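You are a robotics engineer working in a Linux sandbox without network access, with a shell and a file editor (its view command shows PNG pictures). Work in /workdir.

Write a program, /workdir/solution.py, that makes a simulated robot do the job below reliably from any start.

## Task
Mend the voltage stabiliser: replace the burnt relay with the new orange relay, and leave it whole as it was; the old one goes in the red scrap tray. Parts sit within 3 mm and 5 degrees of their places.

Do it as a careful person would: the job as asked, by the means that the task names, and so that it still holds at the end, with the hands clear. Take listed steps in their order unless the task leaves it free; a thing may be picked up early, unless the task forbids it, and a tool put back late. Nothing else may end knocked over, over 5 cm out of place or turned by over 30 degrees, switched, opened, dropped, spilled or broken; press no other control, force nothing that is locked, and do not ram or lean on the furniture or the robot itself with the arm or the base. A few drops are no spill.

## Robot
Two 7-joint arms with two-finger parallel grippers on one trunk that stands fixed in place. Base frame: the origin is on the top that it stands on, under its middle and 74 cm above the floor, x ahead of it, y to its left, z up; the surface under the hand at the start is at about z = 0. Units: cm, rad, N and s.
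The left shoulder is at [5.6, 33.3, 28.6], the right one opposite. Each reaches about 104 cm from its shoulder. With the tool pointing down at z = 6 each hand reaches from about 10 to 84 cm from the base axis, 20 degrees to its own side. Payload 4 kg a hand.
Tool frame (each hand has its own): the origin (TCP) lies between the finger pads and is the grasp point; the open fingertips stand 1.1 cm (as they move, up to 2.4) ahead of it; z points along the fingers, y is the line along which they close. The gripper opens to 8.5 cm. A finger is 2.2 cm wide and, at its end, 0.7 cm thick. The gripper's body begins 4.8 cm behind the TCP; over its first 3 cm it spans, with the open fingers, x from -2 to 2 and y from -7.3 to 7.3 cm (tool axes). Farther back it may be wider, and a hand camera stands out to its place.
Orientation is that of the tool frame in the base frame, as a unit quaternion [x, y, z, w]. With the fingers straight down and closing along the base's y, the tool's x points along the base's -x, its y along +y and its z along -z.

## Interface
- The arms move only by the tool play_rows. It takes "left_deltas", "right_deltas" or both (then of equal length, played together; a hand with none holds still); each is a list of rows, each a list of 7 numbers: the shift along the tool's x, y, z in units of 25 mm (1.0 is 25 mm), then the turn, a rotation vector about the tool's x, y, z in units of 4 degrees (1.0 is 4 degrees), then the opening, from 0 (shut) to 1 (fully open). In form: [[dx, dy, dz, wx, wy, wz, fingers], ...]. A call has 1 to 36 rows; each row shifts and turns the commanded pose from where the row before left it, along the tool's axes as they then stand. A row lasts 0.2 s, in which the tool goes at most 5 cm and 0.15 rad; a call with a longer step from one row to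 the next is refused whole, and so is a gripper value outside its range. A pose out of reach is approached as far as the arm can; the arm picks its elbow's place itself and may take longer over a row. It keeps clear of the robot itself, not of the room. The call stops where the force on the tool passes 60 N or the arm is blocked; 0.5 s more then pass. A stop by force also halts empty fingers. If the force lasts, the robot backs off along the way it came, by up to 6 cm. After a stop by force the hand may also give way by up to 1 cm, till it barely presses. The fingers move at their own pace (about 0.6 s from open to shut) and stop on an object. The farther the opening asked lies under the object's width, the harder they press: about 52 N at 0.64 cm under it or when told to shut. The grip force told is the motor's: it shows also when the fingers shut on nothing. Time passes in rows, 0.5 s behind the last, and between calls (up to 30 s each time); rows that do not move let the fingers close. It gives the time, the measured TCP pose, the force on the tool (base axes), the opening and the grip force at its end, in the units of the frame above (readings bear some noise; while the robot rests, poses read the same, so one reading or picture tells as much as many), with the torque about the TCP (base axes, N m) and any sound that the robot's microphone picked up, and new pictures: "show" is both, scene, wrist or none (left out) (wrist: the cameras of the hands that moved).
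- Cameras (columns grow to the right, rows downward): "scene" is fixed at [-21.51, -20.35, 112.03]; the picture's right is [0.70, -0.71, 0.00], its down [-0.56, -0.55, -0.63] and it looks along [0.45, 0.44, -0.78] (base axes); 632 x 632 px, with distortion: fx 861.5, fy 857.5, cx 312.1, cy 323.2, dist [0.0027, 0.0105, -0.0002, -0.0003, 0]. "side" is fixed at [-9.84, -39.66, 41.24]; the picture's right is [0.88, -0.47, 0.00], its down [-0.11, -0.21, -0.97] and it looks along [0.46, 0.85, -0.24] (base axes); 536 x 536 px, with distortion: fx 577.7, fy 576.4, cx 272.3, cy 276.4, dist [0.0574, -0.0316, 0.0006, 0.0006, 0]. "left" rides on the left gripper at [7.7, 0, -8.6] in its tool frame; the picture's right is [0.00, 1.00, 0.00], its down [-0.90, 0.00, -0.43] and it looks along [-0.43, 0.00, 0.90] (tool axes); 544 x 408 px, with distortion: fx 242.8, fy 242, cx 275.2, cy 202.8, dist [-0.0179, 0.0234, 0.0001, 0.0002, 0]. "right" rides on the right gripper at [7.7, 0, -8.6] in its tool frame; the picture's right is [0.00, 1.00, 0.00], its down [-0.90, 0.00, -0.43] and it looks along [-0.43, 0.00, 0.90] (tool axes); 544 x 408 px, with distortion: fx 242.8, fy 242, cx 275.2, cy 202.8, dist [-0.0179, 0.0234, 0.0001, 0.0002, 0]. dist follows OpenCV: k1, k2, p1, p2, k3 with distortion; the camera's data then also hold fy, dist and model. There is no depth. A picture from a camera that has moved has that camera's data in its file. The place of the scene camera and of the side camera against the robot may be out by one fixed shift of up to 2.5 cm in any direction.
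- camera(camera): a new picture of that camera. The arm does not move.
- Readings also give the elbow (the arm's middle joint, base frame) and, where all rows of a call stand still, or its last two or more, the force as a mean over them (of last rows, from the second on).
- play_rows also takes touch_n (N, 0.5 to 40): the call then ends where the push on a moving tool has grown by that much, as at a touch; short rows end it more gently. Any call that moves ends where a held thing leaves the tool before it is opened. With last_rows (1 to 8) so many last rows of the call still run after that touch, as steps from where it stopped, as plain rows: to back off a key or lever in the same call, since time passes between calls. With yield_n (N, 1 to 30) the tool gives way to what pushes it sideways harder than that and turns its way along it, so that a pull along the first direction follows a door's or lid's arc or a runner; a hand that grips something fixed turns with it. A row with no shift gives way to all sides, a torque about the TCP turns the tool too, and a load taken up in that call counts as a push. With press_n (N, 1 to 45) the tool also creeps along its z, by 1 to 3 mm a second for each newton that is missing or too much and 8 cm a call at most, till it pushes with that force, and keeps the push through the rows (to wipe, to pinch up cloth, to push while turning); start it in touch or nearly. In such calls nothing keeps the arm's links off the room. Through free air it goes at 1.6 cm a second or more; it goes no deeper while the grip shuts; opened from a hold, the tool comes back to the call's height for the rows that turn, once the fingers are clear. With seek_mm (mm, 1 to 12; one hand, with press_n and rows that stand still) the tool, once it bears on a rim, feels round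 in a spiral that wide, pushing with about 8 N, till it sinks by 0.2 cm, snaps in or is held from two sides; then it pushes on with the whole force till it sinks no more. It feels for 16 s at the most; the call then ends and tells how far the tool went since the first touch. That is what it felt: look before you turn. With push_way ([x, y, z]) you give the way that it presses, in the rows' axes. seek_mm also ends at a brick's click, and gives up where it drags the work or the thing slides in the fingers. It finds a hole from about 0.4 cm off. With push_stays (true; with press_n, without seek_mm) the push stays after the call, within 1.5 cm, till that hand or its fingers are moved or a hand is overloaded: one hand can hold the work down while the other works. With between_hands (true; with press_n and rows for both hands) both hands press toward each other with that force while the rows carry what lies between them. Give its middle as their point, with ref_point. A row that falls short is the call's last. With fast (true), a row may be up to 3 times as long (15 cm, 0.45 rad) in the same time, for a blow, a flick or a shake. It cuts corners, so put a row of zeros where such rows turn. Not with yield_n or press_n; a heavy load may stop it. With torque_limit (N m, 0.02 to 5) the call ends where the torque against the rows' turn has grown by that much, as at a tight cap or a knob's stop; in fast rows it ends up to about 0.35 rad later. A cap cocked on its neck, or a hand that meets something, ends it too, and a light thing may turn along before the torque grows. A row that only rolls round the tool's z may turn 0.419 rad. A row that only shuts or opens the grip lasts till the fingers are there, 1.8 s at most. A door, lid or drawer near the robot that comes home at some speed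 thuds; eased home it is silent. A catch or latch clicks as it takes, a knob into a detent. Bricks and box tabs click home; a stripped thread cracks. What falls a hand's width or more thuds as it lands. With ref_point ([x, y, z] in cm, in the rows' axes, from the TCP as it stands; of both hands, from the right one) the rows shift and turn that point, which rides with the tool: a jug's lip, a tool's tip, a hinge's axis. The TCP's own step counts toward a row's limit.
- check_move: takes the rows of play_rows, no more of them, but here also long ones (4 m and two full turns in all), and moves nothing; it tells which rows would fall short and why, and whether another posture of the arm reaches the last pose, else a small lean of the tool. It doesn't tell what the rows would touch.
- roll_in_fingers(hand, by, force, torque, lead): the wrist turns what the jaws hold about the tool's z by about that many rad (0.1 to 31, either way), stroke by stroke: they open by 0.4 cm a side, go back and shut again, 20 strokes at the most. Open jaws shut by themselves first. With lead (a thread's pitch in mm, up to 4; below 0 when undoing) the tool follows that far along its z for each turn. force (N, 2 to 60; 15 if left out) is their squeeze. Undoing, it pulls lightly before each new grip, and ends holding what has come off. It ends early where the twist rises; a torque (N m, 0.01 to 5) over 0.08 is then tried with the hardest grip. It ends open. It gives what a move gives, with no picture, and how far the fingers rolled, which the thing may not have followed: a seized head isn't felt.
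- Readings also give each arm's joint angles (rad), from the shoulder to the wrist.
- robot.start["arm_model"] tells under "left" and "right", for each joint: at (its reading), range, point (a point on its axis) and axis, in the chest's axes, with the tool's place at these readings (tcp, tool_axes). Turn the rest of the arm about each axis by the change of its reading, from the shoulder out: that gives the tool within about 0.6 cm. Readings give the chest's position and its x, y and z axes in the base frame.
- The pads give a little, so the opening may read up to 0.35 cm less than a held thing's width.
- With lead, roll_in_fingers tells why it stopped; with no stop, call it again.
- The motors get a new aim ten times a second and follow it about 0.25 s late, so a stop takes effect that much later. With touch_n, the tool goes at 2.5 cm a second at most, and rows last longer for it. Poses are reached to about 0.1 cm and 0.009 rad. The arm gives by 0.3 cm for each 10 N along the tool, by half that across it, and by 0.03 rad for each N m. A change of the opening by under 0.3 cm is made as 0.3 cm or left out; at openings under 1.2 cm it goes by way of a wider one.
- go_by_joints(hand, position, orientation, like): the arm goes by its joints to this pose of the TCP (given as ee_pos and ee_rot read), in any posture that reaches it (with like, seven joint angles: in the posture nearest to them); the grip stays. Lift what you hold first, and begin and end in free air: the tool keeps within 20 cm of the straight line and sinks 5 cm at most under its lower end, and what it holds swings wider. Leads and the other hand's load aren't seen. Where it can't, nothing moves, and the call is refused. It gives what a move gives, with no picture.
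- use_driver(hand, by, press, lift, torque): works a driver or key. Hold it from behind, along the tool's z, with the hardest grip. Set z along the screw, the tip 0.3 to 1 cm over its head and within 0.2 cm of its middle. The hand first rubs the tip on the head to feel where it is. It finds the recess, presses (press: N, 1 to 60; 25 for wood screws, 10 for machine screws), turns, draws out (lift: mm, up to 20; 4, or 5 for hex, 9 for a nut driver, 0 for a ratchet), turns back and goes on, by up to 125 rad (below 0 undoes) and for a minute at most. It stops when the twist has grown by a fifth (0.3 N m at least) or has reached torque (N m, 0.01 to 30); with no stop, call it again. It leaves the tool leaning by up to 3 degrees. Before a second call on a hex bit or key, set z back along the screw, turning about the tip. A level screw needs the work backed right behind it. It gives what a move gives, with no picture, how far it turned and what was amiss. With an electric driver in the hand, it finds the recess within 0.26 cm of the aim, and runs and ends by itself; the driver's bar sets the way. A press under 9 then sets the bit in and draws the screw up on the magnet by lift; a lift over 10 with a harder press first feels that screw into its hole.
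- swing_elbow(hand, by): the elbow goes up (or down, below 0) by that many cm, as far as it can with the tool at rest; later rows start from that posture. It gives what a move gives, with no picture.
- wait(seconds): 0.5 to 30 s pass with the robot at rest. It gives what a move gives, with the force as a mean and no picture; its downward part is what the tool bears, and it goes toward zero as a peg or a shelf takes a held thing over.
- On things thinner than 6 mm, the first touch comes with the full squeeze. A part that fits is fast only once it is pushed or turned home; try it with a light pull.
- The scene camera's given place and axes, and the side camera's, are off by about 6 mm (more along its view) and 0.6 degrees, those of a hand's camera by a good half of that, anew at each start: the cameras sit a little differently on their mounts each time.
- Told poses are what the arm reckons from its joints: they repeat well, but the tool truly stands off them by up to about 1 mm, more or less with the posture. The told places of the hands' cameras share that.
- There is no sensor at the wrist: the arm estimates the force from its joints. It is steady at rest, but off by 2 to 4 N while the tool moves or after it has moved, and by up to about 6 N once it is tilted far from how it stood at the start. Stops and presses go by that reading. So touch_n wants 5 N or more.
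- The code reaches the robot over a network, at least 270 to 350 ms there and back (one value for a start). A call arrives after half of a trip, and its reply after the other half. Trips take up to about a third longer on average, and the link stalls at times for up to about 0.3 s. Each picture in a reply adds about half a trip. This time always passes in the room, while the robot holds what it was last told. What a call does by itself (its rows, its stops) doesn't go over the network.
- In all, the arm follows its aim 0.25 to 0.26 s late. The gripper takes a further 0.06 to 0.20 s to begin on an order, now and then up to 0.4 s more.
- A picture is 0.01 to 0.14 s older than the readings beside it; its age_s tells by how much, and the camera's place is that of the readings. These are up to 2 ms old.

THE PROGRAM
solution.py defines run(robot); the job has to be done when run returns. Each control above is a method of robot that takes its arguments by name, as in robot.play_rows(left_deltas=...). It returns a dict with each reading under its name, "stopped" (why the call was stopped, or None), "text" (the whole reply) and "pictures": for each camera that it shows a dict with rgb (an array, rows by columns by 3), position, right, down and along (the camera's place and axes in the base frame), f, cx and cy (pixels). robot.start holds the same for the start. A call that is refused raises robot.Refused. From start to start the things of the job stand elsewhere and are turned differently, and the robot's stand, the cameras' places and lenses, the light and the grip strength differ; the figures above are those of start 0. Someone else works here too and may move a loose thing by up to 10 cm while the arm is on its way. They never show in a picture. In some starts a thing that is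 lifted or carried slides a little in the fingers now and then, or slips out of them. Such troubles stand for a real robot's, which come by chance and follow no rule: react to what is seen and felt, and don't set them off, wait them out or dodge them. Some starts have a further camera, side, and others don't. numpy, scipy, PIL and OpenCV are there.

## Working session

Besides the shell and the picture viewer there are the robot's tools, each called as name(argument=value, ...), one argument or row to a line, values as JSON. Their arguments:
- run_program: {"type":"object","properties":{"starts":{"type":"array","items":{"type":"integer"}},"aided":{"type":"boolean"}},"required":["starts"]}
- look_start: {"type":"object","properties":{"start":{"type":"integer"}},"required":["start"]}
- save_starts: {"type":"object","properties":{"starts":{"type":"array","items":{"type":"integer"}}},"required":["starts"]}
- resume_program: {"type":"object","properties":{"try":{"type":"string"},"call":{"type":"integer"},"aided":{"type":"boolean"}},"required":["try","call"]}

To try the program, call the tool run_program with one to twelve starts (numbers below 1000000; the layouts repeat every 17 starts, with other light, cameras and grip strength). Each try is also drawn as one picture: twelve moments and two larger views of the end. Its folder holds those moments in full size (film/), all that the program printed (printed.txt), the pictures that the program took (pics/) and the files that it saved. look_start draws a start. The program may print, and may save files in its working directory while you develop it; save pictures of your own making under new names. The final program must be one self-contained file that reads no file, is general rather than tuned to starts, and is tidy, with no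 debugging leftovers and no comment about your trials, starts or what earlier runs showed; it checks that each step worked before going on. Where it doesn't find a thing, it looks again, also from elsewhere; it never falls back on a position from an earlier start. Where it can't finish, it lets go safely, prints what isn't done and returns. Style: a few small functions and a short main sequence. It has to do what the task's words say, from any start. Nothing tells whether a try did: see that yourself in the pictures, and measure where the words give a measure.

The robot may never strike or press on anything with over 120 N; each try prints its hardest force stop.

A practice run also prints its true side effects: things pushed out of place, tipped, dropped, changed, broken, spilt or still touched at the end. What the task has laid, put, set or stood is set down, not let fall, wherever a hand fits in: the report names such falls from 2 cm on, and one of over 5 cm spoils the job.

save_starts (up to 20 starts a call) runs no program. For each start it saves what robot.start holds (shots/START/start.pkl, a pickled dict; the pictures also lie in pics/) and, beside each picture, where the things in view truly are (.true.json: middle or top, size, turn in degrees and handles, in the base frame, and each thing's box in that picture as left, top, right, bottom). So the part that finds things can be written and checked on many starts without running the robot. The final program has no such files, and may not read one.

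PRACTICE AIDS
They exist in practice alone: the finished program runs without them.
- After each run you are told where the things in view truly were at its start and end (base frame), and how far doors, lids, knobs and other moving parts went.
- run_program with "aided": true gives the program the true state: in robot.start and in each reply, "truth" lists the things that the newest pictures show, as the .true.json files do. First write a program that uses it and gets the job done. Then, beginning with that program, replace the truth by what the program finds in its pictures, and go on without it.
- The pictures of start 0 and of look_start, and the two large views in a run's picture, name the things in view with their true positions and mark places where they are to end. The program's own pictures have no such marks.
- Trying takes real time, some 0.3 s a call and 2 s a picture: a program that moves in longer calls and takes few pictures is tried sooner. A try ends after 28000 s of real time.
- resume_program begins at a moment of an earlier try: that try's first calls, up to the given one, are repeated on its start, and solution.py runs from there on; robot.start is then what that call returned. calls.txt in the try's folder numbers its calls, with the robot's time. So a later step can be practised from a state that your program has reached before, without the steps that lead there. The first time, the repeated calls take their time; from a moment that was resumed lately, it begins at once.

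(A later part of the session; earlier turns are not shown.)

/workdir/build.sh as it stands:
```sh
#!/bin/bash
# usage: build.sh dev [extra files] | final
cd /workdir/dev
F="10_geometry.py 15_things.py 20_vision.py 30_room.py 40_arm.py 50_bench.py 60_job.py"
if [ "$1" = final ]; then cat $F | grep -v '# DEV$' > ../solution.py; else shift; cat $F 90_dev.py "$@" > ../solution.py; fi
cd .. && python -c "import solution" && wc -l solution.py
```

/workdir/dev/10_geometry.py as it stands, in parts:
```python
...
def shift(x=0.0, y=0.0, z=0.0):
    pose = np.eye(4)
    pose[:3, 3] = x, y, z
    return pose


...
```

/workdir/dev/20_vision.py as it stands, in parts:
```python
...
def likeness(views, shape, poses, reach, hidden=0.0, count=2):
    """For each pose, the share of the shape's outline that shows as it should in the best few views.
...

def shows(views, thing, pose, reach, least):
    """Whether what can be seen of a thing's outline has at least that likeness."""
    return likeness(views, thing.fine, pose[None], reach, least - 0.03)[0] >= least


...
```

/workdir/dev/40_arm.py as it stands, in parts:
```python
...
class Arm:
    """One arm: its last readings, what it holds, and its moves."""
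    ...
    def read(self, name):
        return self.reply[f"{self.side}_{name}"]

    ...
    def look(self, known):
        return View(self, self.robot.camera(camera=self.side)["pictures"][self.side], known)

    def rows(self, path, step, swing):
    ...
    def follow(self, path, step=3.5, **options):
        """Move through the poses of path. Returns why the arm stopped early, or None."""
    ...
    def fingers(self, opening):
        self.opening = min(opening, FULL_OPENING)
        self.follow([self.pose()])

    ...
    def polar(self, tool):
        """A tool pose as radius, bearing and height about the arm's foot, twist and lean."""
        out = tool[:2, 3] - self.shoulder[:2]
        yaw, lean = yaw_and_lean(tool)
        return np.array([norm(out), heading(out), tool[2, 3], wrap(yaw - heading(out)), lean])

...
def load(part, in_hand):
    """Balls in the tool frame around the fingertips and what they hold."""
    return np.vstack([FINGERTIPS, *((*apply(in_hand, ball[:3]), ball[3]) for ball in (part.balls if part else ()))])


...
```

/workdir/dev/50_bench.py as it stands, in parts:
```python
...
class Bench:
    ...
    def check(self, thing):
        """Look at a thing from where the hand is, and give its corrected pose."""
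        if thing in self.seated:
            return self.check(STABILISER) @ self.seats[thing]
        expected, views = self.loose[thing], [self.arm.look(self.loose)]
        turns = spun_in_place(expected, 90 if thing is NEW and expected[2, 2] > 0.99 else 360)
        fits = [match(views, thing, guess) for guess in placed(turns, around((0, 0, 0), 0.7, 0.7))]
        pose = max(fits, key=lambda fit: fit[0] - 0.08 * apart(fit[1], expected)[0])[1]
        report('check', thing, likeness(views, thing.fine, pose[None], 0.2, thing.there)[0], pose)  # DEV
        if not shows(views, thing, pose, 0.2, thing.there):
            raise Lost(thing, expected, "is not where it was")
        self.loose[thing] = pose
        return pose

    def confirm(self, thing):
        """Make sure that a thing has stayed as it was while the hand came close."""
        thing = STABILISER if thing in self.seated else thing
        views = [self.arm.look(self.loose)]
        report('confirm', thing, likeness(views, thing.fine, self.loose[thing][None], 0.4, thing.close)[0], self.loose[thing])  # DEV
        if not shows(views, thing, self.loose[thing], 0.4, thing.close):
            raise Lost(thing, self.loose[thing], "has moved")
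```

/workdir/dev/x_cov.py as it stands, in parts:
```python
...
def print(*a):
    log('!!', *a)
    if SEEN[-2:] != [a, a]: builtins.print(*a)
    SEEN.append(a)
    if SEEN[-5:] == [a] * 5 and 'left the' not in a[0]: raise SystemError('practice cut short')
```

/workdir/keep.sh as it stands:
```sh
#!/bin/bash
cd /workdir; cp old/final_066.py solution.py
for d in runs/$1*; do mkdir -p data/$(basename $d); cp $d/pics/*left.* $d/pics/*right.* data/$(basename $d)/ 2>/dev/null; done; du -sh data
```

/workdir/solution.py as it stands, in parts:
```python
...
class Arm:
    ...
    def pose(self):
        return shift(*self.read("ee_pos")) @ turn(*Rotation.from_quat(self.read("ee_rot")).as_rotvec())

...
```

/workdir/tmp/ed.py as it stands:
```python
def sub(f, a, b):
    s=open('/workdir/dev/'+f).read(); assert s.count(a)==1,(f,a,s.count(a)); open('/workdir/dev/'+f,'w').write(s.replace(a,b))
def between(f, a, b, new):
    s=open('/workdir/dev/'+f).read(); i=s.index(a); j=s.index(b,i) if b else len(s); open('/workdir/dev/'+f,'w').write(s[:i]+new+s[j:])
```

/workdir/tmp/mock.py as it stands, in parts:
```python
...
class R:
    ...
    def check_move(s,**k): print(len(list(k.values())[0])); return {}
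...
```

```bash
cd /workdir/tmp; python - <<'E'
from ed import *
sub('20_vision.py','''def shows(views, thing, pose, reach, least):
    """Whether what can be seen of a thing's outline has at least that likeness."""
    return likeness(views, thing.fine, pose[None]''','''def shows(views, shape, pose, reach, least):
    """Whether what can be seen of a shape's outline has at least that likeness."""
    return likeness(views, shape, pose[None]''')
sub('50_bench.py','shows(views, thing, pose, 0.2','shows(views, thing.fine, pose, 0.2')
sub('50_bench.py','shows(views, thing, self.loose[thing]','shows(views, thing.rough, self.loose[thing]')
sub('50_bench.py',"likeness(views, thing.fine, self.loose[thing][None]","likeness(views, thing.rough, self.loose[thing][None]")
E
cd ..; ./build.sh final; diff old/final_066.py solution.py; cp solution.py old/final_068.py; grep -n "shows(" solution.py; rm -rf data/06[2-5]*; df -h /workdir | tail -1
```

```text
1199 solution.py
321,323c321,323
< def shows(views, thing, pose, reach, least):
<     """Whether what can be seen of a thing's outline has at least that likeness."""
<     return likeness(views, thing.fine, pose[None], reach, least - 0.03)[0] >= least
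---
> def shows(views, shape, pose, reach, least):
>     """Whether what can be seen of a shape's outline has at least that likeness."""
>     return likeness(views, shape, pose[None], reach, least - 0.03)[0] >= least
970c970
<         if not shows(views, thing, pose, 0.2, thing.there):
---
>         if not shows(views, thing.fine, pose, 0.2, thing.there):
979c979
<         if not shows(views, thing, self.loose[thing], 0.4, thing.close):
---
>         if not shows(views, thing.rough, self.loose[thing], 0.4, thing.close):
321:def shows(views, shape, pose, reach, least):
970:        if not shows(views, thing.fine, pose, 0.2, thing.there):
979:        if not shows(views, thing.rough, self.loose[thing], 0.4, thing.close):
/dev/vda        252G  3.8G   78G   5% /
```

run_program(
  starts=[501,502,503,504,505,506,507,508,509,510,511,512],
)

```text
start 501: the program ran to its end; ended at 346 s after 142 calls; force stops 0; side effects: none; picture: runs/068_start501/film.png
truly, at the start (base frame, cm): voltage stabiliser middle [22.1, 35.3, 3.9], turned -96.0 degrees; orange relay middle [22.6, 40.3, 9.1], turned 84.0 degrees; orange relay middle [21.6, 30.3, 9.1], turned 84.0 degrees; orange relay middle [29.9, 21.2, 1.2], turned -10.0 degrees; clear cover middle [22.1, 35.3, 10.8], turned -96.0 degrees; burnt relay middle [22.1, 35.3, 9.1], turned 84.0 degrees; red scrap tray top [23.3, 55.0, 0.4], turned 90.0 degrees; orange pack cover middle [41.3, -0.5, 6.6], turned -90.0 degrees; cell holder middle [31.3, -0.5, 0.9], turned -90.0 degrees; cell holder middle [21.8, -0.5, 0.9], turned -90.0 degrees; blue spacer middle [32.3, -12.5, 1.5], turned 90.0 degrees; black thumb nut middle [38.3, -12.5, 0.8], turned 90.0 degrees; relay block middle [21.8, 19.0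, 0.8], turned -90.0 degrees; red scrap tray middle [23.3, 55.0, 1.5], turned -90.0 degrees; yellow banana lead middle [23.5, 75.8, 0.3]; blue spacer middle [32.3, -17.5, 1.5], turned 90.0 degrees
truly, at the end (base frame, cm): voltage stabiliser middle [22.1, 35.3, 3.9], turned -96.0 degrees; orange relay middle [22.6, 40.3, 9.1], turned 84.0 degrees; orange relay middle [21.6, 30.3, 9.1], turned 84.0 degrees; orange relay middle [22.1, 35.3, 9.1], turned 84.0 degrees; clear cover middle [22.1, 35.3, 10.8], turned -96.0 degrees; burnt relay middle [23.1, 55.0, 2.6], turned -29.0 degrees; red scrap tray top [23.3, 55.0, 0.4], turned 90.0 degrees; relay block middle [21.8, 19.0, 0.8], turned -90.0 degrees; red scrap tray middle [23.3, 55.0, 1.5], turned -90.0 degrees; teal cell middle [26.6, -39.2, 3.8], turned 10.0 degrees; leaflet middle [50.5, 36.0, 13.3], turned -81.0 degrees; teal cell middle [26.6, -35.0, 3.8], turned 80.0 degrees; teal cell middle [26.6, -30.8, 3.8], turned -60.0 degrees; teal cell middle [22.0, -35.0, 3.8], turned 90.0 degrees; green contact board middle [36.0, -35.0, 2.1], turned -90.0 degrees; teal cell middle [22.0, -30.8, 3.8], turned 160.0 degrees
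The stabiliser is mended.

start 502: the program ran to its end; ended at 327 s after 135 calls; force stops 0; side effects: none; picture: runs/068_start502/film.png
truly, at the start (base frame, cm): voltage stabiliser middle [27.6, 36.4, 3.9], turned -57.0 degrees; orange relay middle [24.8, 40.5, 9.1], turned 123.0 degrees; orange relay middle [30.3, 32.2, 9.1], turned 123.0 degrees; orange relay middle [29.2, 19.2, 1.2], turned -16.0 degrees; clear cover middle [27.6, 36.4, 10.8], turned -57.0 degrees; burnt relay middle [27.6, 36.4, 9.1], turned 123.0 degrees; red scrap tray top [23.3, 55.0, 0.4], turned 90.0 degrees; orange pack cover middle [41.3, -0.5, 6.6], turned -90.0 degrees; leaflet middle [53.2, 36.0, 13.3], turned -87.0 degrees; red scrap tray middle [23.3, 55.0, 1.5], turned -90.0 degrees; cell holder middle [31.3, -0.5, 0.9], turned -90.0 degrees; leaflet middle [58.2, -17.5, 13.3], turned -90.0 degrees; black thumb nut middle [38.3, -12.5, 0.8], turned 90.0 degrees; yellow banana plug middle [35.7, 73.2, 0.6], turned 90.0 degrees; blue spacer middle [32.3, -12.5, 1.5], turned 90.0 degrees; cell holder middle [21.8, -0.5, 0.9], turned -90.0 degrees
truly, at the end (base frame, cm): voltage stabiliser middle [27.5, 36.4, 3.9], turned -57.0 degrees; orange relay middle [24.8, 40.5, 9.1], turned 123.0 degrees; orange relay middle [30.2, 32.2, 9.1], turned 123.0 degrees; orange relay middle [27.5, 36.4, 9.1], turned 123.0 degrees; clear cover middle [27.5, 36.4, 10.8], turned -57.0 degrees; burnt relay middle [23.3, 55.3, 2.6], turned 120.0 degrees; red scrap tray top [23.3, 55.0, 0.4], turned 90.0 degrees; leaflet middle [53.2, 36.0, 13.3], turned -87.0 degrees; relay block middle [21.8, 19.0, 0.8], turned -90.0 degrees; teal cell middle [26.6, -39.2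, 3.8], turned 10.0 degrees; red scrap tray middle [23.3, 55.0, 1.5], turned -90.0 degrees; teal cell middle [26.6, -35.0, 3.8], turned 80.0 degrees; teal cell middle [26.6, -30.8, 3.8], turned -60.0 degrees; teal cell middle [22.0, -35.0, 3.8], turned 90.0 degrees; green contact board middle [36.0, -35.0, 2.1], turned -90.0 degrees; teal cell middle [22.0, -30.8, 3.8], turned 160.0 degrees
The stabiliser is mended.

start 503: the program ran to its end; ended at 311 s after 131 calls; force stops 0; side effects: none; picture: runs/068_start503/film.png
truly, at the start (base frame, cm): voltage stabiliser middle [34.9, 22.6, 3.9], turned -94.0 degrees; orange relay middle [35.3, 27.6, 9.1], turned 86.0 degrees; orange relay middle [34.6, 17.7, 9.1], turned 86.0 degrees; orange relay middle [34.2, -0.4, 1.2], turned -86.0 degrees; clear cover middle [34.9, 22.6, 10.8], turned -94.0 degrees; burnt relay middle [34.9, 22.6, 9.1], turned 86.0 degrees; red scrap tray top [28.3, 40.0, 0.4], turned 90.0 degrees; relay block middle [26.8, 4.0, 0.8], turned -90.0 degrees; yellow banana plug middle [40.7, 58.2, 0.6], turned 90.0 degrees; leaflet middle [57.7, 24.4, 13.3], turned -86.0 degrees; orange pack cover middle [46.3, -15.5, 6.6], turned -90.0 degrees; yellow banana plug middle [40.7, 63.4, 0.6], turned 90.0 degrees; red scrap tray middle [28.3, 40.0, 1.5], turned -90.0 degrees; yellow banana lead middle [28.5, 60.8, 0.3]; cell holder middle [36.3, -15.5, 0.9], turned -90.0 degrees; black banana plug middle [40.7, 70.2, 0.6], turned 90.0 degrees
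truly, at the end (base frame, cm): voltage stabiliser middle [34.8, 22.7, 3.9], turned -94.0 degrees; orange relay middle [35.2, 27.6, 9.1], turned 86.0 degrees; orange relay middle [34.5, 17.7, 9.1], turned 86.0 degrees; orange relay middle [34.8, 22.7, 9.1], turned 86.0 degrees; clear cover middle [34.8, 22.7, 10.8], turned -94.0 degrees; burnt relay middle [28.2, 40.1, 2.6], turned 60.0 degrees; red scrap tray top [28.3, 40.0, 0.4], turned 90.0 degrees; leaflet middle [57.7, 24.4, 13.3], turned -86.0 degrees; teal cell middle [31.6, -45.8, 3.8], turned -60.0 degrees; red scrap tray middle [28.3, 40.0, 1.5], turned -90.0 degrees; teal cell middle [27.0, -45.8, 3.8], turned 160.0 degrees; teal cell middle [31.6, -50.0, 3.8], turned 80.0 degrees; relay block middle [26.8, 4.0, 0.8], turned -90.0 degrees; teal cell middle [27.0, -50.0, 3.8], turned 90.0 degrees; teal cell middle [31.6, -54.2, 3.8], turned 10.0 degrees; blue spacer middle [37.3, -32.5, 1.5], turned 90.0 degrees
The stabiliser is mended.

start 504: the program ran to its end; ended at 1828 s after 885 calls; force stops 0; side effects: none; picture: runs/068_start504/film.png
truly, at the start (base frame, cm): voltage stabiliser middle [20.0, 27.8, 3.9], turned -98.0 degrees; orange relay middle [20.7, 32.7, 9.1], turned 82.0 degrees; orange relay middle [19.2, 22.8, 9.1], turned 82.0 degrees; orange relay middle [32.4, 17.5, 1.2], turned -2.0 degrees; clear cover middle [20.0, 27.8, 10.8], turned -98.0 degrees; burnt relay middle [20.0, 27.8, 9.1], turned 82.0 degrees; red scrap tray top [23.3, 45.0, 0.4], turned 90.0 degrees; orange pack cover middle [41.3, -10.5, 6.6], turned -90.0 degrees; leaflet middle [49.3, 26.4, 13.3], turned -97.0 degrees; relay block middle [21.8, 9.0, 0.8], turned -90.0 degrees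; cell holder middle [31.3, -10.5, 0.9], turned -90.0 degrees; yellow banana plug middle [35.7, 63.2, 0.6], turned 90.0 degrees; red scrap tray middle [23.3, 45.0, 1.5], turned -90.0 degrees; cell holder middle [21.8, -10.5, 0.9], turned -90.0 degrees; yellow banana plug middle [35.7, 68.4, 0.6], turned 90.0 degrees; yellow banana lead middle [23.4, 65.8, 0.3]
truly, at the end (base frame, cm): voltage stabiliser middle [19.9, 27.7, 3.9], turned -99.0 degrees; orange relay middle [20.6, 32.7, 9.1], turned 81.0 degrees; orange relay middle [19.1, 22.8, 9.1], turned 81.0 degrees; orange relay middle [2.3, 24.0, 1.2], turned -84.0 degrees; clear cover middle [19.9, 27.7, 10.8], turned -99.0 degrees; burnt relay middle [23.6, 44.9, 2.6], turned -180.0 degrees; red scrap tray top [23.3, 45.0, 0.4], turned 90.0 degrees; relay block middle [21.8, 9.0, 0.8], turned -90.0 degrees; teal cell middle [26.6, -40.8, 3.8], turned -60.0 degrees; teal cell middle [26.6, -45.0, 3.8], turned 80.0 degrees; red scrap tray middle [23.3, 45.0, 1.5], turned -90.0 degrees; teal cell middle [26.6, -49.2, 3.8], turned 10.0 degrees; teal cell middle [22.0, -40.8, 3.8], turned 160.0 degrees; teal cell middle [22.0, -45.0, 3.8], turned 90.0 degrees; leaflet middle [49.3, 26.4, 13.3], turned -97.0 degrees; green contact board middle [36.0, -45.0, 2.1], turned -90.0 degrees
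Trouble: the new relay has left the fingers.
Trouble: the new relay cannot be moved from where it seems to be.
Trouble: the new relay cannot be moved from where it seems to be.
Trouble: the new relay did not go between the fingers.
Trouble: the new relay cannot be moved from where it seems to be.
Trouble: the new relay did not go between the fingers.
Trouble: the new relay cannot be moved from where it seems to be.
Trouble: the new relay cannot be moved from where it seems to be.
Trouble: the new relay cannot be moved from where it seems to be.
Trouble: the new relay cannot be moved from where it seems to be.
Trouble: the new relay cannot be moved from where it seems to be.
Trouble: the new relay cannot be moved from where it seems to be.
Trouble: the new relay cannot be moved from where it seems to be.
Trouble: the new relay cannot be moved from where it seems to be.
Trouble: the new relay cannot be moved from where it seems to be.
Trouble: the new relay cannot be moved from where it seems to be.
Trouble: the new relay cannot be moved from where it seems to be.
Trouble: the new relay cannot be moved from where it seems to be.
Trouble: the new relay cannot be moved from where it seems to be.
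Trouble: the new relay cannot be moved from where it seems to be.
Trouble: the cover is not where it was.
Not done: plug the new relay in.

start 505: the program ran to its end; ended at 418 s after 153 calls; force stops 0; side effects: none; picture: runs/068_start505/film.png
truly, at the start (base frame, cm): voltage stabiliser middle [32.6, 36.0, 3.9], turned -65.0 degrees; orange relay middle [30.4, 40.6, 9.1], turned 115.0 degrees; orange relay middle [34.7, 31.5, 9.1], turned 115.0 degrees; orange relay middle [18.7, 26.1, 1.2], turned 119.0 degrees; clear cover middle [32.6, 36.0, 10.8], turned -65.0 degrees; burnt relay middle [32.6, 36.0, 9.1], turned 115.0 degrees; red scrap tray top [28.3, 55.0, 0.4], turned 90.0 degrees; orange pack cover middle [46.3, -0.5, 6.6], turned -90.0 degrees; cell holder middle [36.3, -0.5, 0.9], turned -90.0 degrees; red scrap tray middle [28.3, 55.0, 1.5], turned -90.0 degrees; cell holder middle [26.8, -0.5, 0.9], turned -90.0 degrees; blue spacer middle [37.3, -12.5, 1.5], turned 90.0 degrees; yellow banana plug middle [40.7, 73.2, 0.6], turned 90.0 degrees; black thumb nut middle [43.3, -12.5, 0.8], turned 90.0 degrees; relay block middle [26.8, 19.0, 0.8], turned -90.0 degrees; blue spacer middle [37.3, -17.5, 1.5], turned 90.0 degrees
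truly, at the end (base frame, cm): voltage stabiliser middle [32.6, 36.0, 3.9], turned -65.0 degrees; orange relay middle [30.4, 40.6, 9.1], turned 115.0 degrees; orange relay middle [34.7, 31.5, 9.1], turned 115.0 degrees; orange relay middle [32.6, 36.1, 9.1], turned 115.0 degrees; clear cover middle [32.6, 36.0, 10.8], turned -65.0 degrees; burnt relay middle [28.2, 55.2, 2.6], turned 120.0 degrees; red scrap tray top [28.3, 55.0, 0.4], turned 90.0 degrees; leaflet middle [55.0, 30.2, 13.3], turned -93.0 degrees; teal cell middle [31.6, -39.2, 3.8], turned 10.0 degrees; relay block middle [26.8, 19.0, 0.8], turned -90.0 degrees; teal cell middle [31.6, -35.0, 3.8], turned 80.0 degrees; red scrap tray middle [28.3, 55.0, 1.5], turned -90.0 degrees; teal cell middle [27.0, -35.0, 3.8], turned 90.0 degrees; teal cell middle [31.6, -30.8, 3.8], turned -60.0 degrees; teal cell middle [27.0, -30.8, 3.8], turned 160.0 degrees; cell block middle [29.3, -35.0, 1.2], turned -90.0 degrees
The stabiliser is mended.

start 506: the program ran to its end; ended at 408 s after 162 calls; force stops 0; side effects: none; picture: runs/068_start506/film.png
truly, at the start (base frame, cm): voltage stabiliser middle [28.6, 27.0, 3.9], turned -72.0 degrees; orange relay middle [27.1, 31.8, 9.1], turned 108.0 degrees; orange relay middle [30.1, 22.3, 9.1], turned 108.0 degrees; orange relay middle [0.9, 21.4, 1.2], turned 159.0 degrees; clear cover middle [28.6, 27.0, 10.8], turned -72.0 degrees; burnt relay middle [28.6, 27.0, 9.1], turned 108.0 degrees; red scrap tray top [23.3, 45.0, 0.4], turned 90.0 degrees; orange pack cover middle [41.3, -10.5, 6.6], turned -90.0 degrees; cell holder middle [31.3, -10.5, 0.9], turned -90.0 degrees; relay block middle [21.8, 9.0, 0.8], turned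 -90.0 degrees; cell holder middle [21.8, -10.5, 0.9], turned -90.0 degrees; leaflet middle [53.2, 25.0, 13.3], turned -93.0 degrees; black thumb nut middle [38.3, -22.5, 0.8], turned 90.0 degrees; blue spacer middle [32.3, -22.5, 1.5], turned 90.0 degrees; yellow banana plug middle [35.7, 63.2, 0.6], turned 90.0 degrees; blue spacer middle [32.3, -27.5, 1.5], turned 90.0 degrees
truly, at the end (base frame, cm): voltage stabiliser middle [28.6, 27.0, 3.9], turned -72.0 degrees; orange relay middle [27.1, 31.8, 9.1], turned 108.0 degrees; orange relay middle [30.1, 22.3, 9.1], turned 108.0 degrees; orange relay middle [28.6, 27.0, 9.1], turned 108.0 degrees; clear cover middle [28.6, 27.0, 10.8], turned -73.0 degrees; burnt relay middle [23.2, 44.9, 2.6], turned 150.0 degrees; red scrap tray top [23.3, 45.0, 0.4], turned 90.0 degrees; leaflet middle [53.2, 25.0, 13.3], turned -93.0 degrees; teal cell middle [26.6, -40.8, 3.8], turned -60.0 degrees; red scrap tray middle [23.3, 45.0, 1.5], turned -90.0 degrees; relay block middle [21.8, 9.0, 0.8], turned -90.0 degrees; teal cell middle [26.6, -45.0, 3.8], turned 80.0 degrees; teal cell middle [26.6, -49.2, 3.8], turned 10.0 degrees; teal cell middle [22.0, -40.8, 3.8], turned 160.0 degrees; teal cell middle [22.0, -45.0, 3.8], turned 90.0 degrees; green contact board middle [36.0, -45.0, 2.1], turned -90.0 degrees
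The stabiliser is mended.

start 507: the program ran to its end; ended at 450 s after 179 calls; force stops 0; side effects: none; picture: runs/068_start507/film.png
truly, at the start (base frame, cm): voltage stabiliser middle [18.6, 20.0, 3.9], turned -92.0 degrees; orange relay middle [18.8, 25.0, 9.1], turned 88.0 degrees; orange relay middle [18.5, 15.0, 9.1], turned 88.0 degrees; orange relay middle [12.5, -1.9, 1.2], turned -81.0 degrees; clear cover middle [18.6, 20.0, 10.8], turned -92.0 degrees; burnt relay middle [18.6, 20.0, 9.1], turned 88.0 degrees; red scrap tray top [37.9, 31.0, 0.4], turned 4.0 degrees; orange pack cover middle [46.3, -15.5, 6.6], turned -90.0 degrees; leaflet middle [59.3, 23.3, 13.3], turned -100.0 degrees; yellow banana plug middle [40.7, 58.2, 0.6], turned 90.0 degrees; yellow banana plug middle [40.7, 63.4, 0.6], turned 90.0 degrees; relay block middle [26.8, 4.0, 0.8], turned -90.0 degrees; red scrap tray middle [37.9, 31.0, 1.5], turned -176.0 degrees; cell holder middle [36.3, -15.5, 0.9], turned -90.0 degrees; yellow banana lead middle [28.4, 60.8, 0.3]; black banana plug middle [40.7, 70.2, 0.6], turned 90.0 degrees
truly, at the end (base frame, cm): voltage stabiliser middle [18.6, 20.0, 3.9], turned -92.0 degrees; orange relay middle [18.8, 25.0, 9.1], turned 88.0 degrees; orange relay middle [18.5, 15.0, 9.1], turned 88.0 degrees; orange relay middle [18.6, 20.0, 9.1], turned 88.0 degrees; clear cover middle [18.6, 20.0, 10.8], turned -92.0 degrees; burnt relay middle [37.6, 30.9, 2.6], turned 153.0 degrees; red scrap tray top [37.9, 31.0, 0.4], turned 4.0 degrees; relay block middle [26.8, 4.0, 0.8], turned -90.0 degrees; teal cell middle [31.6, -45.8, 3.8], turned -60.0 degrees; teal cell middle [27.0, -45.8, 3.8], turned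 160.0 degrees; teal cell middle [31.6, -50.0, 3.8], turned 80.0 degrees; teal cell middle [27.0, -50.0, 3.8], turned 90.0 degrees; teal cell middle [31.6, -54.2, 3.8], turned 10.0 degrees; red scrap tray middle [37.9, 31.0, 1.5], turned -176.0 degrees; blue spacer middle [37.3, -32.5, 1.5], turned 90.0 degrees; cell block middle [29.3, -50.0, 1.2], turned -90.0 degrees
Trouble: the new relay is not where it was.
The stabiliser is mended.

start 508: the program ran to its end; ended at 499 s after 206 calls; force stops 0; side effects: none; picture: runs/068_start508/film.png
truly, at the start (base frame, cm): voltage stabiliser middle [22.5, 19.8, 3.9], turned -83.0 degrees; orange relay middle [21.9, 24.7, 9.1], turned 97.0 degrees; orange relay middle [23.1, 14.8, 9.1], turned 97.0 degrees; orange relay middle [10.8, 12.1, 1.2], turned -31.0 degrees; clear cover middle [22.5, 19.8, 10.8], turned -83.0 degrees; burnt relay middle [22.5, 19.8, 9.1], turned 97.0 degrees; red scrap tray top [28.3, 40.0, 0.4], turned 90.0 degrees; leaflet middle [54.5, 14.0, 13.3], turned -93.0 degrees; relay block middle [26.8, 4.0, 0.8], turned -90.0 degrees; orange pack cover middle [46.3, -15.5, 6.6], turned -90.0 degrees; cell holder middle [36.3, -15.5, 0.9], turned -90.0 degrees; cell holder middle [26.8, -15.5, 0.9], turned -90.0 degrees; red scrap tray middle [28.3, 40.0, 1.5], turned -90.0 degrees
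truly, at the end (base frame, cm): voltage stabiliser middle [22.5, 19.8, 3.9], turned -83.0 degrees; orange relay middle [21.9, 24.7, 9.1], turned 97.0 degrees; orange relay middle [23.1, 14.8, 9.1], turned 97.0 degrees; orange relay middle [22.5, 19.8, 9.1], turned 97.0 degrees; clear cover middle [22.5, 19.8, 10.8], turned -83.0 degrees; burnt relay middle [28.5, 40.0, 2.6], turned 120.0 degrees; red scrap tray top [28.3, 40.0, 0.4], turned 90.0 degrees; relay block middle [26.8, 4.0, 0.8], turned -90.0 degrees; teal cell middle [31.6, -45.8, 3.8], turned -60.0 degrees; teal cell middle [27.0, -45.8, 3.8], turned 160.0 degrees; teal cell middle [31.6, -50.0, 3.8], turned 80.0 degrees; teal cell middle [27.0, -50.0, 3.8], turned 90.0 degrees; red scrap tray middle [28.3, 40.0, 1.5], turned -90.0 degrees; teal cell middle [31.6, -54.2, 3.8], turned 10.0 degrees; blue spacer middle [37.3, -32.5, 1.5], turned 90.0 degrees; cell block middle [29.3, -50.0, 1.2], turned -90.0 degrees
Trouble: the new relay is not where it was.
The stabiliser is mended.

start 509: the program ran to its end; ended at 392 s after 158 calls; force stops 0; side effects: none; picture: runs/068_start509/film.png
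truly, at the start (base frame, cm): voltage stabiliser middle [28.6, 28.2, 3.9], turned -85.0 degrees; orange relay middle [28.1, 33.2, 9.1], turned 95.0 degrees; orange relay middle [29.0, 23.2, 9.1], turned 95.0 degrees; orange relay middle [40.3, 19.5, 1.2], turned -108.0 degrees; clear cover middle [28.6, 28.2, 10.8], turned -85.0 degrees; burnt relay middle [28.6, 28.2, 9.1], turned 95.0 degrees; red scrap tray top [28.3, 45.0, 0.4], turned 90.0 degrees; leaflet middle [54.9, 24.1, 13.3], turned -89.0 degrees; orange pack cover middle [46.3, -10.5, 6.6], turned -90.0 degrees; yellow banana plug middle [40.7, 63.2, 0.6], turned 90.0 degrees; relay block middle [26.8, 9.0, 0.8], turned -90.0 degrees; cell holder middle [36.3, -10.5, 0.9], turned -90.0 degrees; yellow banana plug middle [40.7, 68.4, 0.6], turned 90.0 degrees; red scrap tray middle [28.3, 45.0, 1.5], turned -90.0 degrees; yellow banana lead middle [28.5, 65.8, 0.3]; cell holder middle [26.8, -10.5, 0.9], turned -90.0 degrees
truly, at the end (base frame, cm): voltage stabiliser middle [28.5, 28.3, 3.9], turned -85.0 degrees; orange relay middle [28.1, 33.2, 9.1], turned 95.0 degrees; orange relay middle [29.0, 23.3, 9.1], turned 95.0 degrees; orange relay middle [28.5, 28.3, 9.1], turned 95.0 degrees; clear cover middle [28.5, 28.3, 10.8], turned -85.0 degrees; burnt relay middle [28.5, 45.1, 2.6], turned 120.0 degrees; red scrap tray top [28.3, 45.0, 0.4], turned 90.0 degrees; red scrap tray middle [28.3, 45.0, 1.5], turned -90.0 degrees; leaflet middle [54.9, 24.1, 13.3], turned -89.0 degrees; teal cell middle [31.6, -40.8, 3.8], turned -60.0 degrees; teal cell middle [31.6, -45.0, 3.8], turned 80.0 degrees; teal cell middle [27.0, -40.8, 3.8], turned 160.0 degrees; teal cell middle [27.0, -45.0, 3.8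], turned 90.0 degrees; relay block middle [26.8, 9.0, 0.8], turned -90.0 degrees; teal cell middle [31.6, -49.2, 3.8], turned 10.0 degrees; cell block middle [29.3, -45.0, 1.2], turned -90.0 degrees
The stabiliser is mended.

start 510: the program ran to its end; ended at 496 s after 204 calls; force stops 0; side effects: none; picture: runs/068_start510/film.png
truly, at the start (base frame, cm): voltage stabiliser middle [24.1, 20.8, 3.9], turned -88.0 degrees; orange relay middle [23.9, 25.8, 9.1], turned 92.0 degrees; orange relay middle [24.3, 15.8, 9.1], turned 92.0 degrees; orange relay middle [39.0, 14.0, 1.2], turned -97.0 degrees; clear cover middle [24.1, 20.8, 10.8], turned -88.0 degrees; burnt relay middle [24.1, 20.8, 9.1], turned 92.0 degrees; red scrap tray top [28.3, 40.0, 0.4], turned 90.0 degrees; orange pack cover middle [46.3, -15.5, 6.6], turned -90.0 degrees; relay block middle [26.8, 4.0, 0.8], turned -90.0 degrees; leaflet middle [56.5, 19.3, 13.3], turned -98.0 degrees; cell holder middle [36.3, -15.5, 0.9], turned -90.0 degrees; cell holder middle [26.8, -15.5, 0.9], turned -90.0 degrees; blue spacer middle [37.3, -27.5, 1.5], turned 90.0 degrees; black thumb nut middle [43.3, -27.5, 0.8], turned 90.0 degrees; red scrap tray middle [28.3, 40.0, 1.5], turned -90.0 degrees; blue spacer middle [37.3, -32.5, 1.5], turned 90.0 degrees
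truly, at the end (base frame, cm): voltage stabiliser middle [24.1, 20.8, 3.9], turned -88.0 degrees; orange relay middle [23.9, 25.8, 9.1], turned 92.0 degrees; orange relay middle [24.3, 15.8, 9.1], turned 92.0 degrees; orange relay middle [24.1, 20.8, 9.1], turned 92.0 degrees; clear cover middle [24.1, 20.8, 10.8], turned -87.0 degrees; burnt relay middle [28.3, 39.9, 2.6], turned 150.0 degrees; red scrap tray top [28.3, 40.0, 0.4], turned 90.0 degrees; relay block middle [26.8, 4.0, 0.8], turned -90.0 degrees; teal cell middle [31.6, -45.8, 3.8], turned -60.0 degrees; teal cell middle [27.0, -45.8, 3.8], turned 160.0 degrees; red scrap tray middle [28.3, 40.0, 1.5], turned -90.0 degrees; teal cell middle [31.6, -50.0, 3.8], turned 80.0 degrees; teal cell middle [27.0, -50.0, 3.8], turned 90.0 degrees; teal cell middle [31.6, -54.2, 3.8], turned 10.0 degrees; blue spacer middle [37.3, -32.5, 1.5], turned 90.0 degrees; cell block middle [29.3, -50.0, 1.2], turned -90.0 degrees
Trouble: the new relay is not where it was.
The stabiliser is mended.

start 511: the program ran to its end; ended at 388 s after 155 calls; force stops 0; side effects: none; picture: runs/068_start511/film.png
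truly, at the start (base frame, cm): voltage stabiliser middle [36.0, 22.4, 3.9], turned -84.0 degrees; orange relay middle [35.5, 27.4, 9.1], turned 96.0 degrees; orange relay middle [36.6, 17.4, 9.1], turned 96.0 degrees; orange relay middle [22.7, 26.3, 1.2], turned 53.0 degrees; clear cover middle [36.0, 22.4, 10.8], turned -84.0 degrees; burnt relay middle [36.0, 22.4, 9.1], turned 96.0 degrees; red scrap tray top [28.3, 40.0, 0.4], turned 90.0 degrees; leaflet middle [55.2, 16.5, 13.3], turned -88.0 degrees; relay block middle [26.8, 4.0, 0.8], turned -90.0 degrees; orange pack cover middle [46.3, -15.5, 6.6], turned -90.0 degrees; red scrap tray middle [28.3, 40.0, 1.5], turned -90.0 degrees; cell holder middle [36.3, -15.5, 0.9], turned -90.0 degrees; cell holder middle [26.8, -15.5, 0.9], turned -90.0 degrees
truly, at the end (base frame, cm): voltage stabiliser middle [36.0, 22.4, 3.9], turned -84.0 degrees; orange relay middle [35.5, 27.4, 9.1], turned 96.0 degrees; orange relay middle [36.6, 17.4, 9.1], turned 96.0 degrees; orange relay middle [36.0, 22.4, 9.1], turned 97.0 degrees; clear cover middle [36.0, 22.4, 10.8], turned -83.0 degrees; burnt relay middle [28.2, 40.0, 2.6], turned 60.0 degrees; red scrap tray top [28.3, 40.0, 0.4], turned 90.0 degrees; leaflet middle [55.2, 16.5, 13.3], turned -88.0 degrees; teal cell middle [31.6, -45.8, 3.8], turned -60.0 degrees; red scrap tray middle [28.3, 40.0, 1.5], turned -90.0 degrees; teal cell middle [27.0, -45.8, 3.8], turned 160.0 degrees; teal cell middle [31.6, -50.0, 3.8], turned 80.0 degrees; teal cell middle [27.0, -50.0, 3.8], turned 90.0 degrees; relay block middle [26.8, 4.0, 0.8], turned -90.0 degrees; teal cell middle [31.6, -54.2, 3.8], turned 10.0 degrees; blue spacer middle [37.3, -32.5, 1.5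], turned 90.0 degrees
The stabiliser is mended.

start 512: the program ran to its end; ended at 325 s after 136 calls; force stops 0; side effects: none; picture: runs/068_start512/film.png
truly, at the start (base frame, cm): voltage stabiliser middle [21.8, 20.2, 3.9], turned -96.0 degrees; orange relay middle [22.4, 25.2, 9.1], turned 84.0 degrees; orange relay middle [21.2, 15.3, 9.1], turned 84.0 degrees; orange relay middle [39.3, 32.8, 1.2], turned -31.0 degrees; clear cover middle [21.8, 20.2, 10.8], turned -96.0 degrees; burnt relay middle [21.8, 20.2, 9.1], turned 84.0 degrees; red scrap tray top [28.3, 40.0, 0.4], turned 90.0 degrees; leaflet middle [58.4, 20.1, 13.3], turned -98.0 degrees; orange pack cover middle [46.3, -15.5, 6.6], turned -90.0 degrees; relay block middle [26.8, 4.0, 0.8], turned -90.0 degrees; yellow banana plug middle [40.7, 58.2, 0.6], turned 90.0 degrees; yellow banana plug middle [40.7, 63.4, 0.6], turned 90.0 degrees; cell holder middle [36.3, -15.5, 0.9], turned -90.0 degrees; yellow banana lead middle [28.5, 60.8, 0.3]; black banana plug middle [40.7, 70.2, 0.6], turned 90.0 degrees; red scrap tray middle [28.3, 40.0, 1.5], turned -90.0 degrees
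truly, at the end (base frame, cm): voltage stabiliser middle [21.8, 20.2, 3.9], turned -96.0 degrees; orange relay middle [22.4, 25.2, 9.1], turned 84.0 degrees; orange relay middle [21.2, 15.3, 9.1], turned 84.0 degrees; orange relay middle [21.8, 20.2, 9.1], turned 84.0 degrees; clear cover middle [21.8, 20.2, 10.8], turned -96.0 degrees; burnt relay middle [28.5, 40.0, 2.6], turned 120.0 degrees; red scrap tray top [28.3, 40.0, 0.4], turned 90.0 degrees; relay block middle [26.8, 4.0, 0.8], turned -90.0 degrees; teal cell middle [31.6, -45.8, 3.8], turned -60.0 degrees; teal cell middle [27.0, -45.8, 3.8], turned 160.0 degrees; teal cell middle [31.6, -50.0, 3.8], turned 80.0 degrees; teal cell middle [27.0, -50.0, 3.8], turned 90.0 degrees; red scrap tray middle [28.3, 40.0, 1.5], turned -90.0 degrees; teal cell middle [31.6, -54.2, 3.8], turned 10.0 degrees; blue spacer middle [37.3, -32.5, 1.5], turned 90.0 degrees; cell block middle [29.3, -50.0, 1.2], turned -90.0 degrees
The stabiliser is mended.
```

```bash
cd /workdir; sed -i 's/final_066/final_068/' keep.sh; ./keep.sh 068; python - <<'E'
import cv2,glob,numpy as np,json,os
fs=sorted(f for f in glob.glob('data/068_start504/*left.png'))
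print(len(fs))
ims=[]
for i,f in enumerate(fs[:70]):
    j=json.load(open(f[:-3]+'json'))
    print(os.path.basename(f)[:3],np.round(j['position'],0),end=' | ')
    im=cv2.resize(cv2.imread(f),(272,204),interpolation=cv2.INTER_AREA); cv2.putText(im,os.path.basename(f)[:3],(5,18),0,0.6,(0,255,255),2); ims.append(im)
ims=ims[20:55]; ims+=[ims[0]*0]*(-len(ims)%7)
cv2.imwrite('tmp/m.png',np.vstack([np.hstack(ims[i:i+7]) for i in range(0,len(ims),7)]))
import pickle
for k in range(17):
    s=pickle.load(open(f'shots/{k}/start.pkl','rb')); m=s['arm_model']['left']; print(k,np.round(np.array(m['point'][0])+s['chest position'],1),end=';')
print(m['range'])
E
```

```text
461M	data
133
000 [27. 52. 45.] | 005 [29. 57. 48.] | 007 [39. 38. 48.] | 010 [58. 23. 47.] | 012 [32. 11. 48.] | 015 [12. -0. 48.] | 021 [16. 23. 35.] | 028 [28. 36. 34.] | 036 [21. 51. 30.] | 041 [31. 39. 29.] | 046 [38. 23. 21.] | 050 [30. 10. 21.] | 058 [32. 14. 20.] | 062 [32. 14. 14.] | 076 [15. -6. 12.] | 080 [20. 29. 33.] | 083 [21. 32. 26.] | 097 [35. 35. 29.] | 101 [28. 25. 28.] | 104 [18. 16. 20.] | 108 [18. 16. 15.] | 114 [35. 45. 14.] | 121 [35. 45. 14.] | 125 [23.  9. 14.] | 128 [23.  9.  7.] | 140 [ 9.  6. 34.] | 144 [24.  4. 34.] | 147 [28. 18. 34.] | 150 [15. 14. 15.] | 155 [ 4. 23. 26.] | 178 [ 3. 23. 36.] | 182 [-3. 14. 34.] | 186 [14. 15. 32.] | 189 [15. 14. 15.] | 193 [-10.  18.  18.] | 216 [ 3. 23. 36.] | 221 [-3. 14. 34.] | 224 [14. 15. 32.] | 227 [15. 14. 15.] | 233 [ 9. 21. 21.] | 253 [ 3. 13. 14.] | 267 [ 3. 23. 36.] | 271 [-0. 13. 34.] | 274 [14. 15. 32.] | 277 [15. 14. 15.] | 283 [ 9. 21. 21.] | 307 [ 3. 23. 36.] | 311 [-3. 14. 34.] | 314 [14. 15. 32.] | 318 [15. 14. 15.] | 323 [ 9. 21. 21.] | 343 [ 3. 13. 14.] | 356 [ 3. 23. 36.] | 360 [-0. 13. 34.] | 364 [14. 15. 32.] | 367 [15. 14.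 15.] | 372 [ 9. 21. 21.] | 395 [ 3. 23. 36.] | 399 [-3. 14. 34.] | 402 [14. 15. 32.] | 406 [15. 14. 15.] | 411 [ 9. 21. 21.] | 434 [ 3. 23. 36.] | 438 [-3. 14. 34.] | 441 [14. 15. 32.] | 444 [15. 14. 15.] | 450 [ 9. 21. 21.] | 472 [ 3. 23. 36.] | 477 [-3. 14. 34.] | 480 [14. 15. 32.] | 0 [ 6.  33.  15.8];1 [ 6.  33.  15.7];2 [ 6.  33.  15.7];3 [ 6.  33.  15.7];4 [ 6.  33.  15.7];5 [ 6.  33.  15.8];6 [ 6.  33.  15.8];7 [ 6.  33.  15.7];8 [ 6.  33.  15.7];9 [ 6.  33.  15.7];10 [ 6.  33.  15.7];11 [ 6.  33.  15.8];12 [ 6.  33.  15.8];13 [ 6.  33.  15.7];14 [ 6.  33.  15.7];15 [ 6.  33.  15.7];16 [ 6.  33.  15.7];[[-3.05433, 3.05433], [-2.19911, 2.19911], [-3.05433, 3.05433], [0.03491, 2.53073], [-3.05433, 3.05433], [-2.04204, 2.04204], [-3.05433, 3.05433]]
```

View /workdir/tmp/m.png

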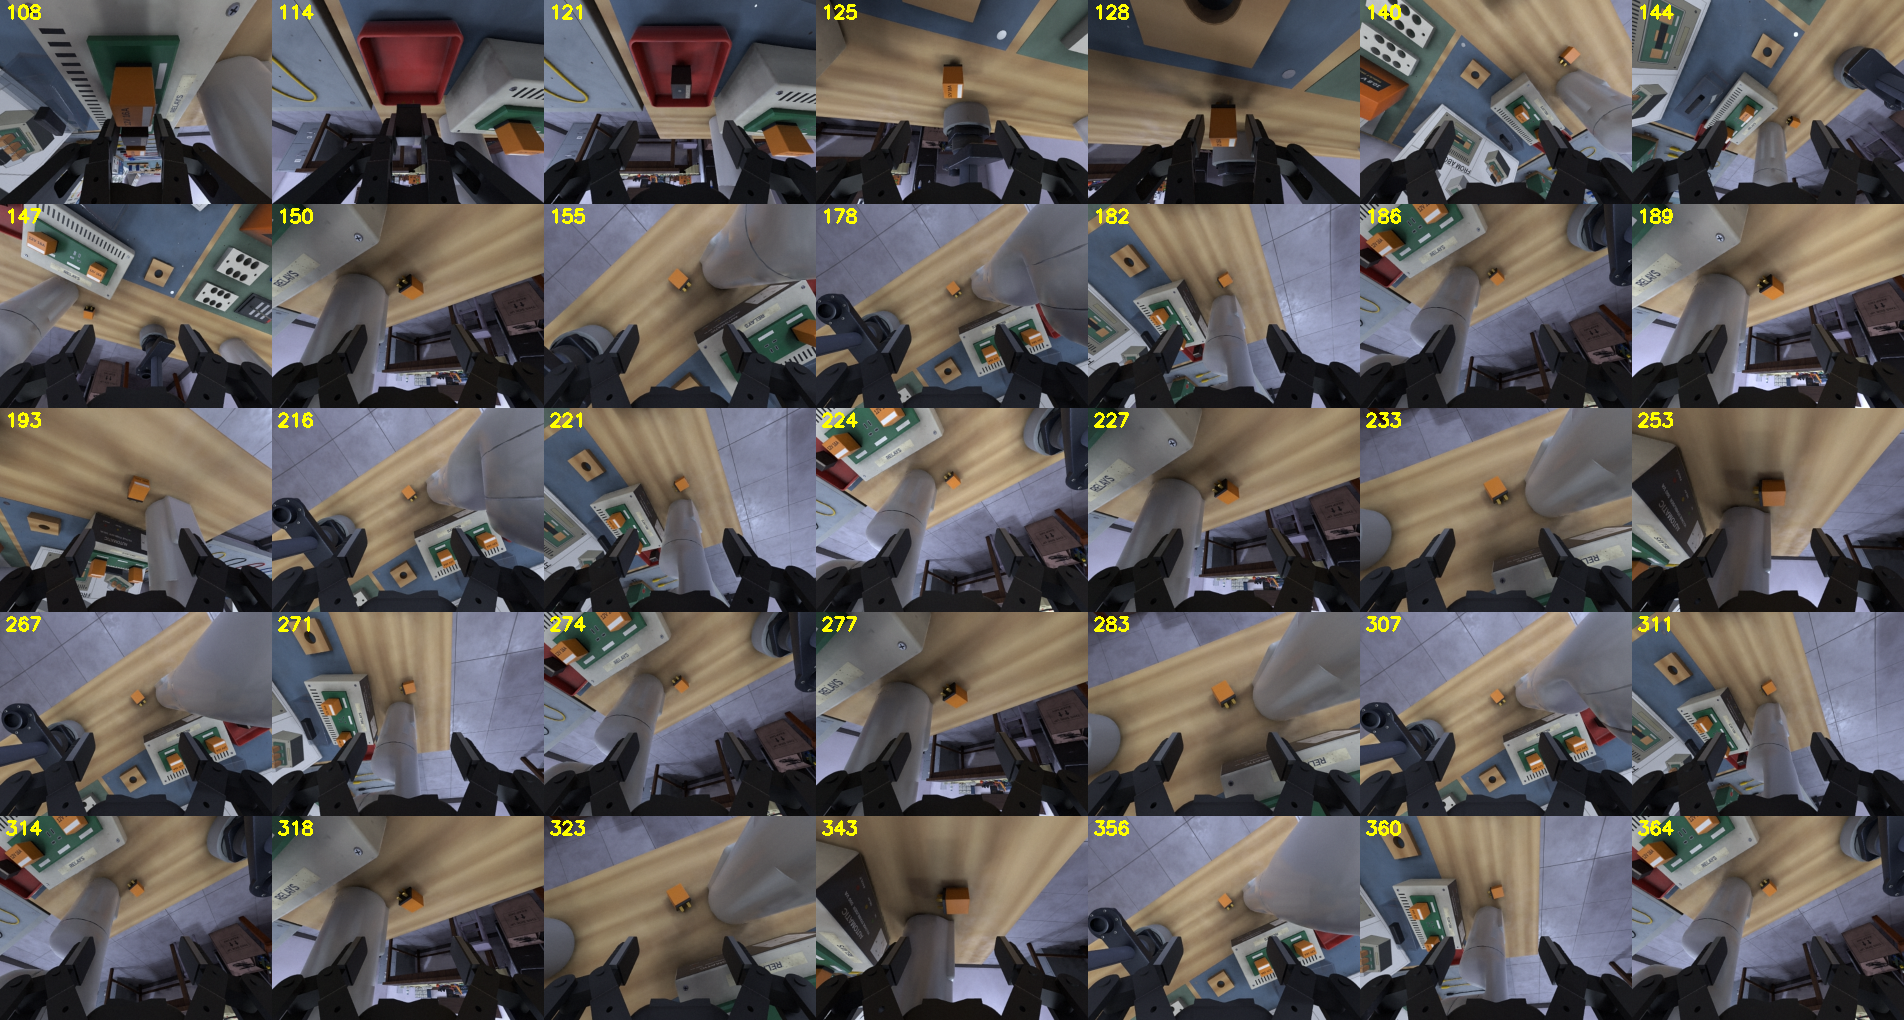

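View /workdir/runs/068_start504/film.png

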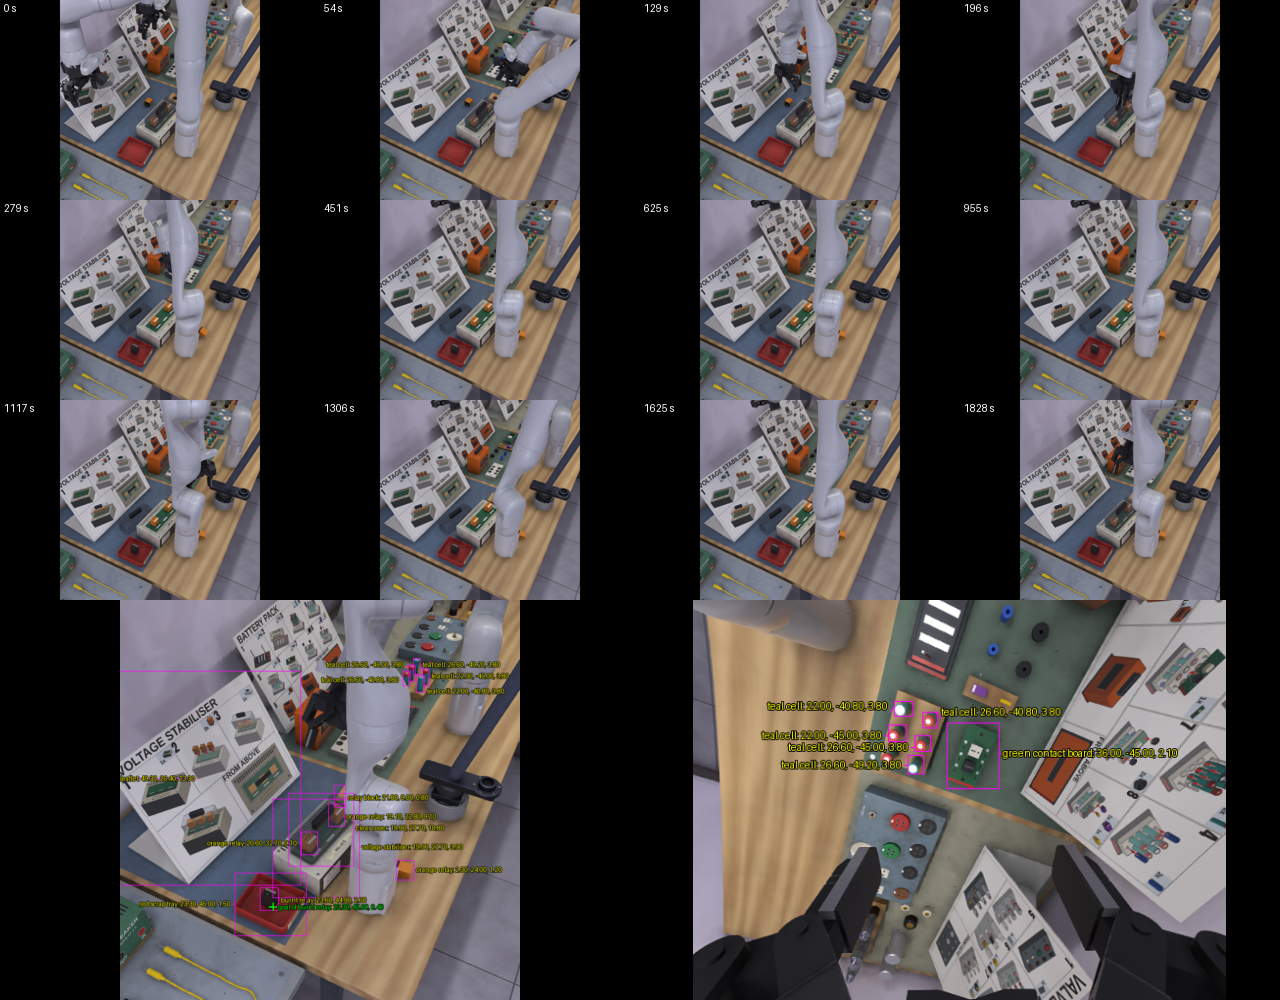

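```bash
cd /workdir; python - <<'E'
import glob,os
fs=[os.path.basename(f)[:3] for f in sorted(glob.glob('data/068_start504/*left.png'))][1:]
L=open('runs/068_start504/calls.txt').read().splitlines()
cams=[i for i,l in enumerate(L) if 'camera' in l]
print(len(fs),len(cams))
for n in ('128','253'):
    k=cams[fs.index(n)]; print(n); print('\n'.join(L[k-3:k+10]))
E
cat > dev/x_t.py <<'E'


import pickle
def run(robot):
    robot.start['arm_model'] = pickle.load(open('/workdir/shots/5/start.pkl', 'rb'))['arm_model']
    arm = Arm(robot, 'left')
    def show(t): builtins.print(t, arm.pose()[:3, 3], arm.polar(arm.pose()), np.array(arm.read('joint angles')), arm.read('ft_force'), arm.reply.get('stopped'), arm.reply['text'][:200].split('\n')[0])
    show('start')
    arm.fingers(6.3)
    goal = shift(z=-6) @ arm.pose()
    builtins.print(robot.check_move(left_deltas=arm.rows([goal], 1, 1))['text'][:500])
    arm.follow([goal], 1.0, touch_n=10); show('down')
    arm.look({})
    arm.follow([goal], 1.0, touch_n=10); show('down')
    arm.look({})
E
./build.sh dev x_t.py
```

```text
132 132
128
100 264.4 s camera
101 266.4 s play_rows
102 269.7 s play_rows
103 270.0 s camera
104 271.6 s play_rows
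105 274.2 s play_rows
106 275.5 s play_rows
107 276.0 s check_move
108 278.8 s play_rows
109 280.2 s play_rows
110 281.9 s play_rows
111 283.6 s play_rows
112 284.0 s check_move
253
216 456.4 s check_move
217 464.7 s play_rows
218 466.6 s play_rows
219 466.9 s camera
220 468.6 s play_rows
221 471.9 s play_rows
222 473.2 s play_rows
223 475.0 s play_rows
224 476.4 s play_rows
225 484.6 s play_rows
226 486.3 s play_rows
227 488.5 s swing_elbow
228 493.3 s go_by_joints
1281 solution.py
```

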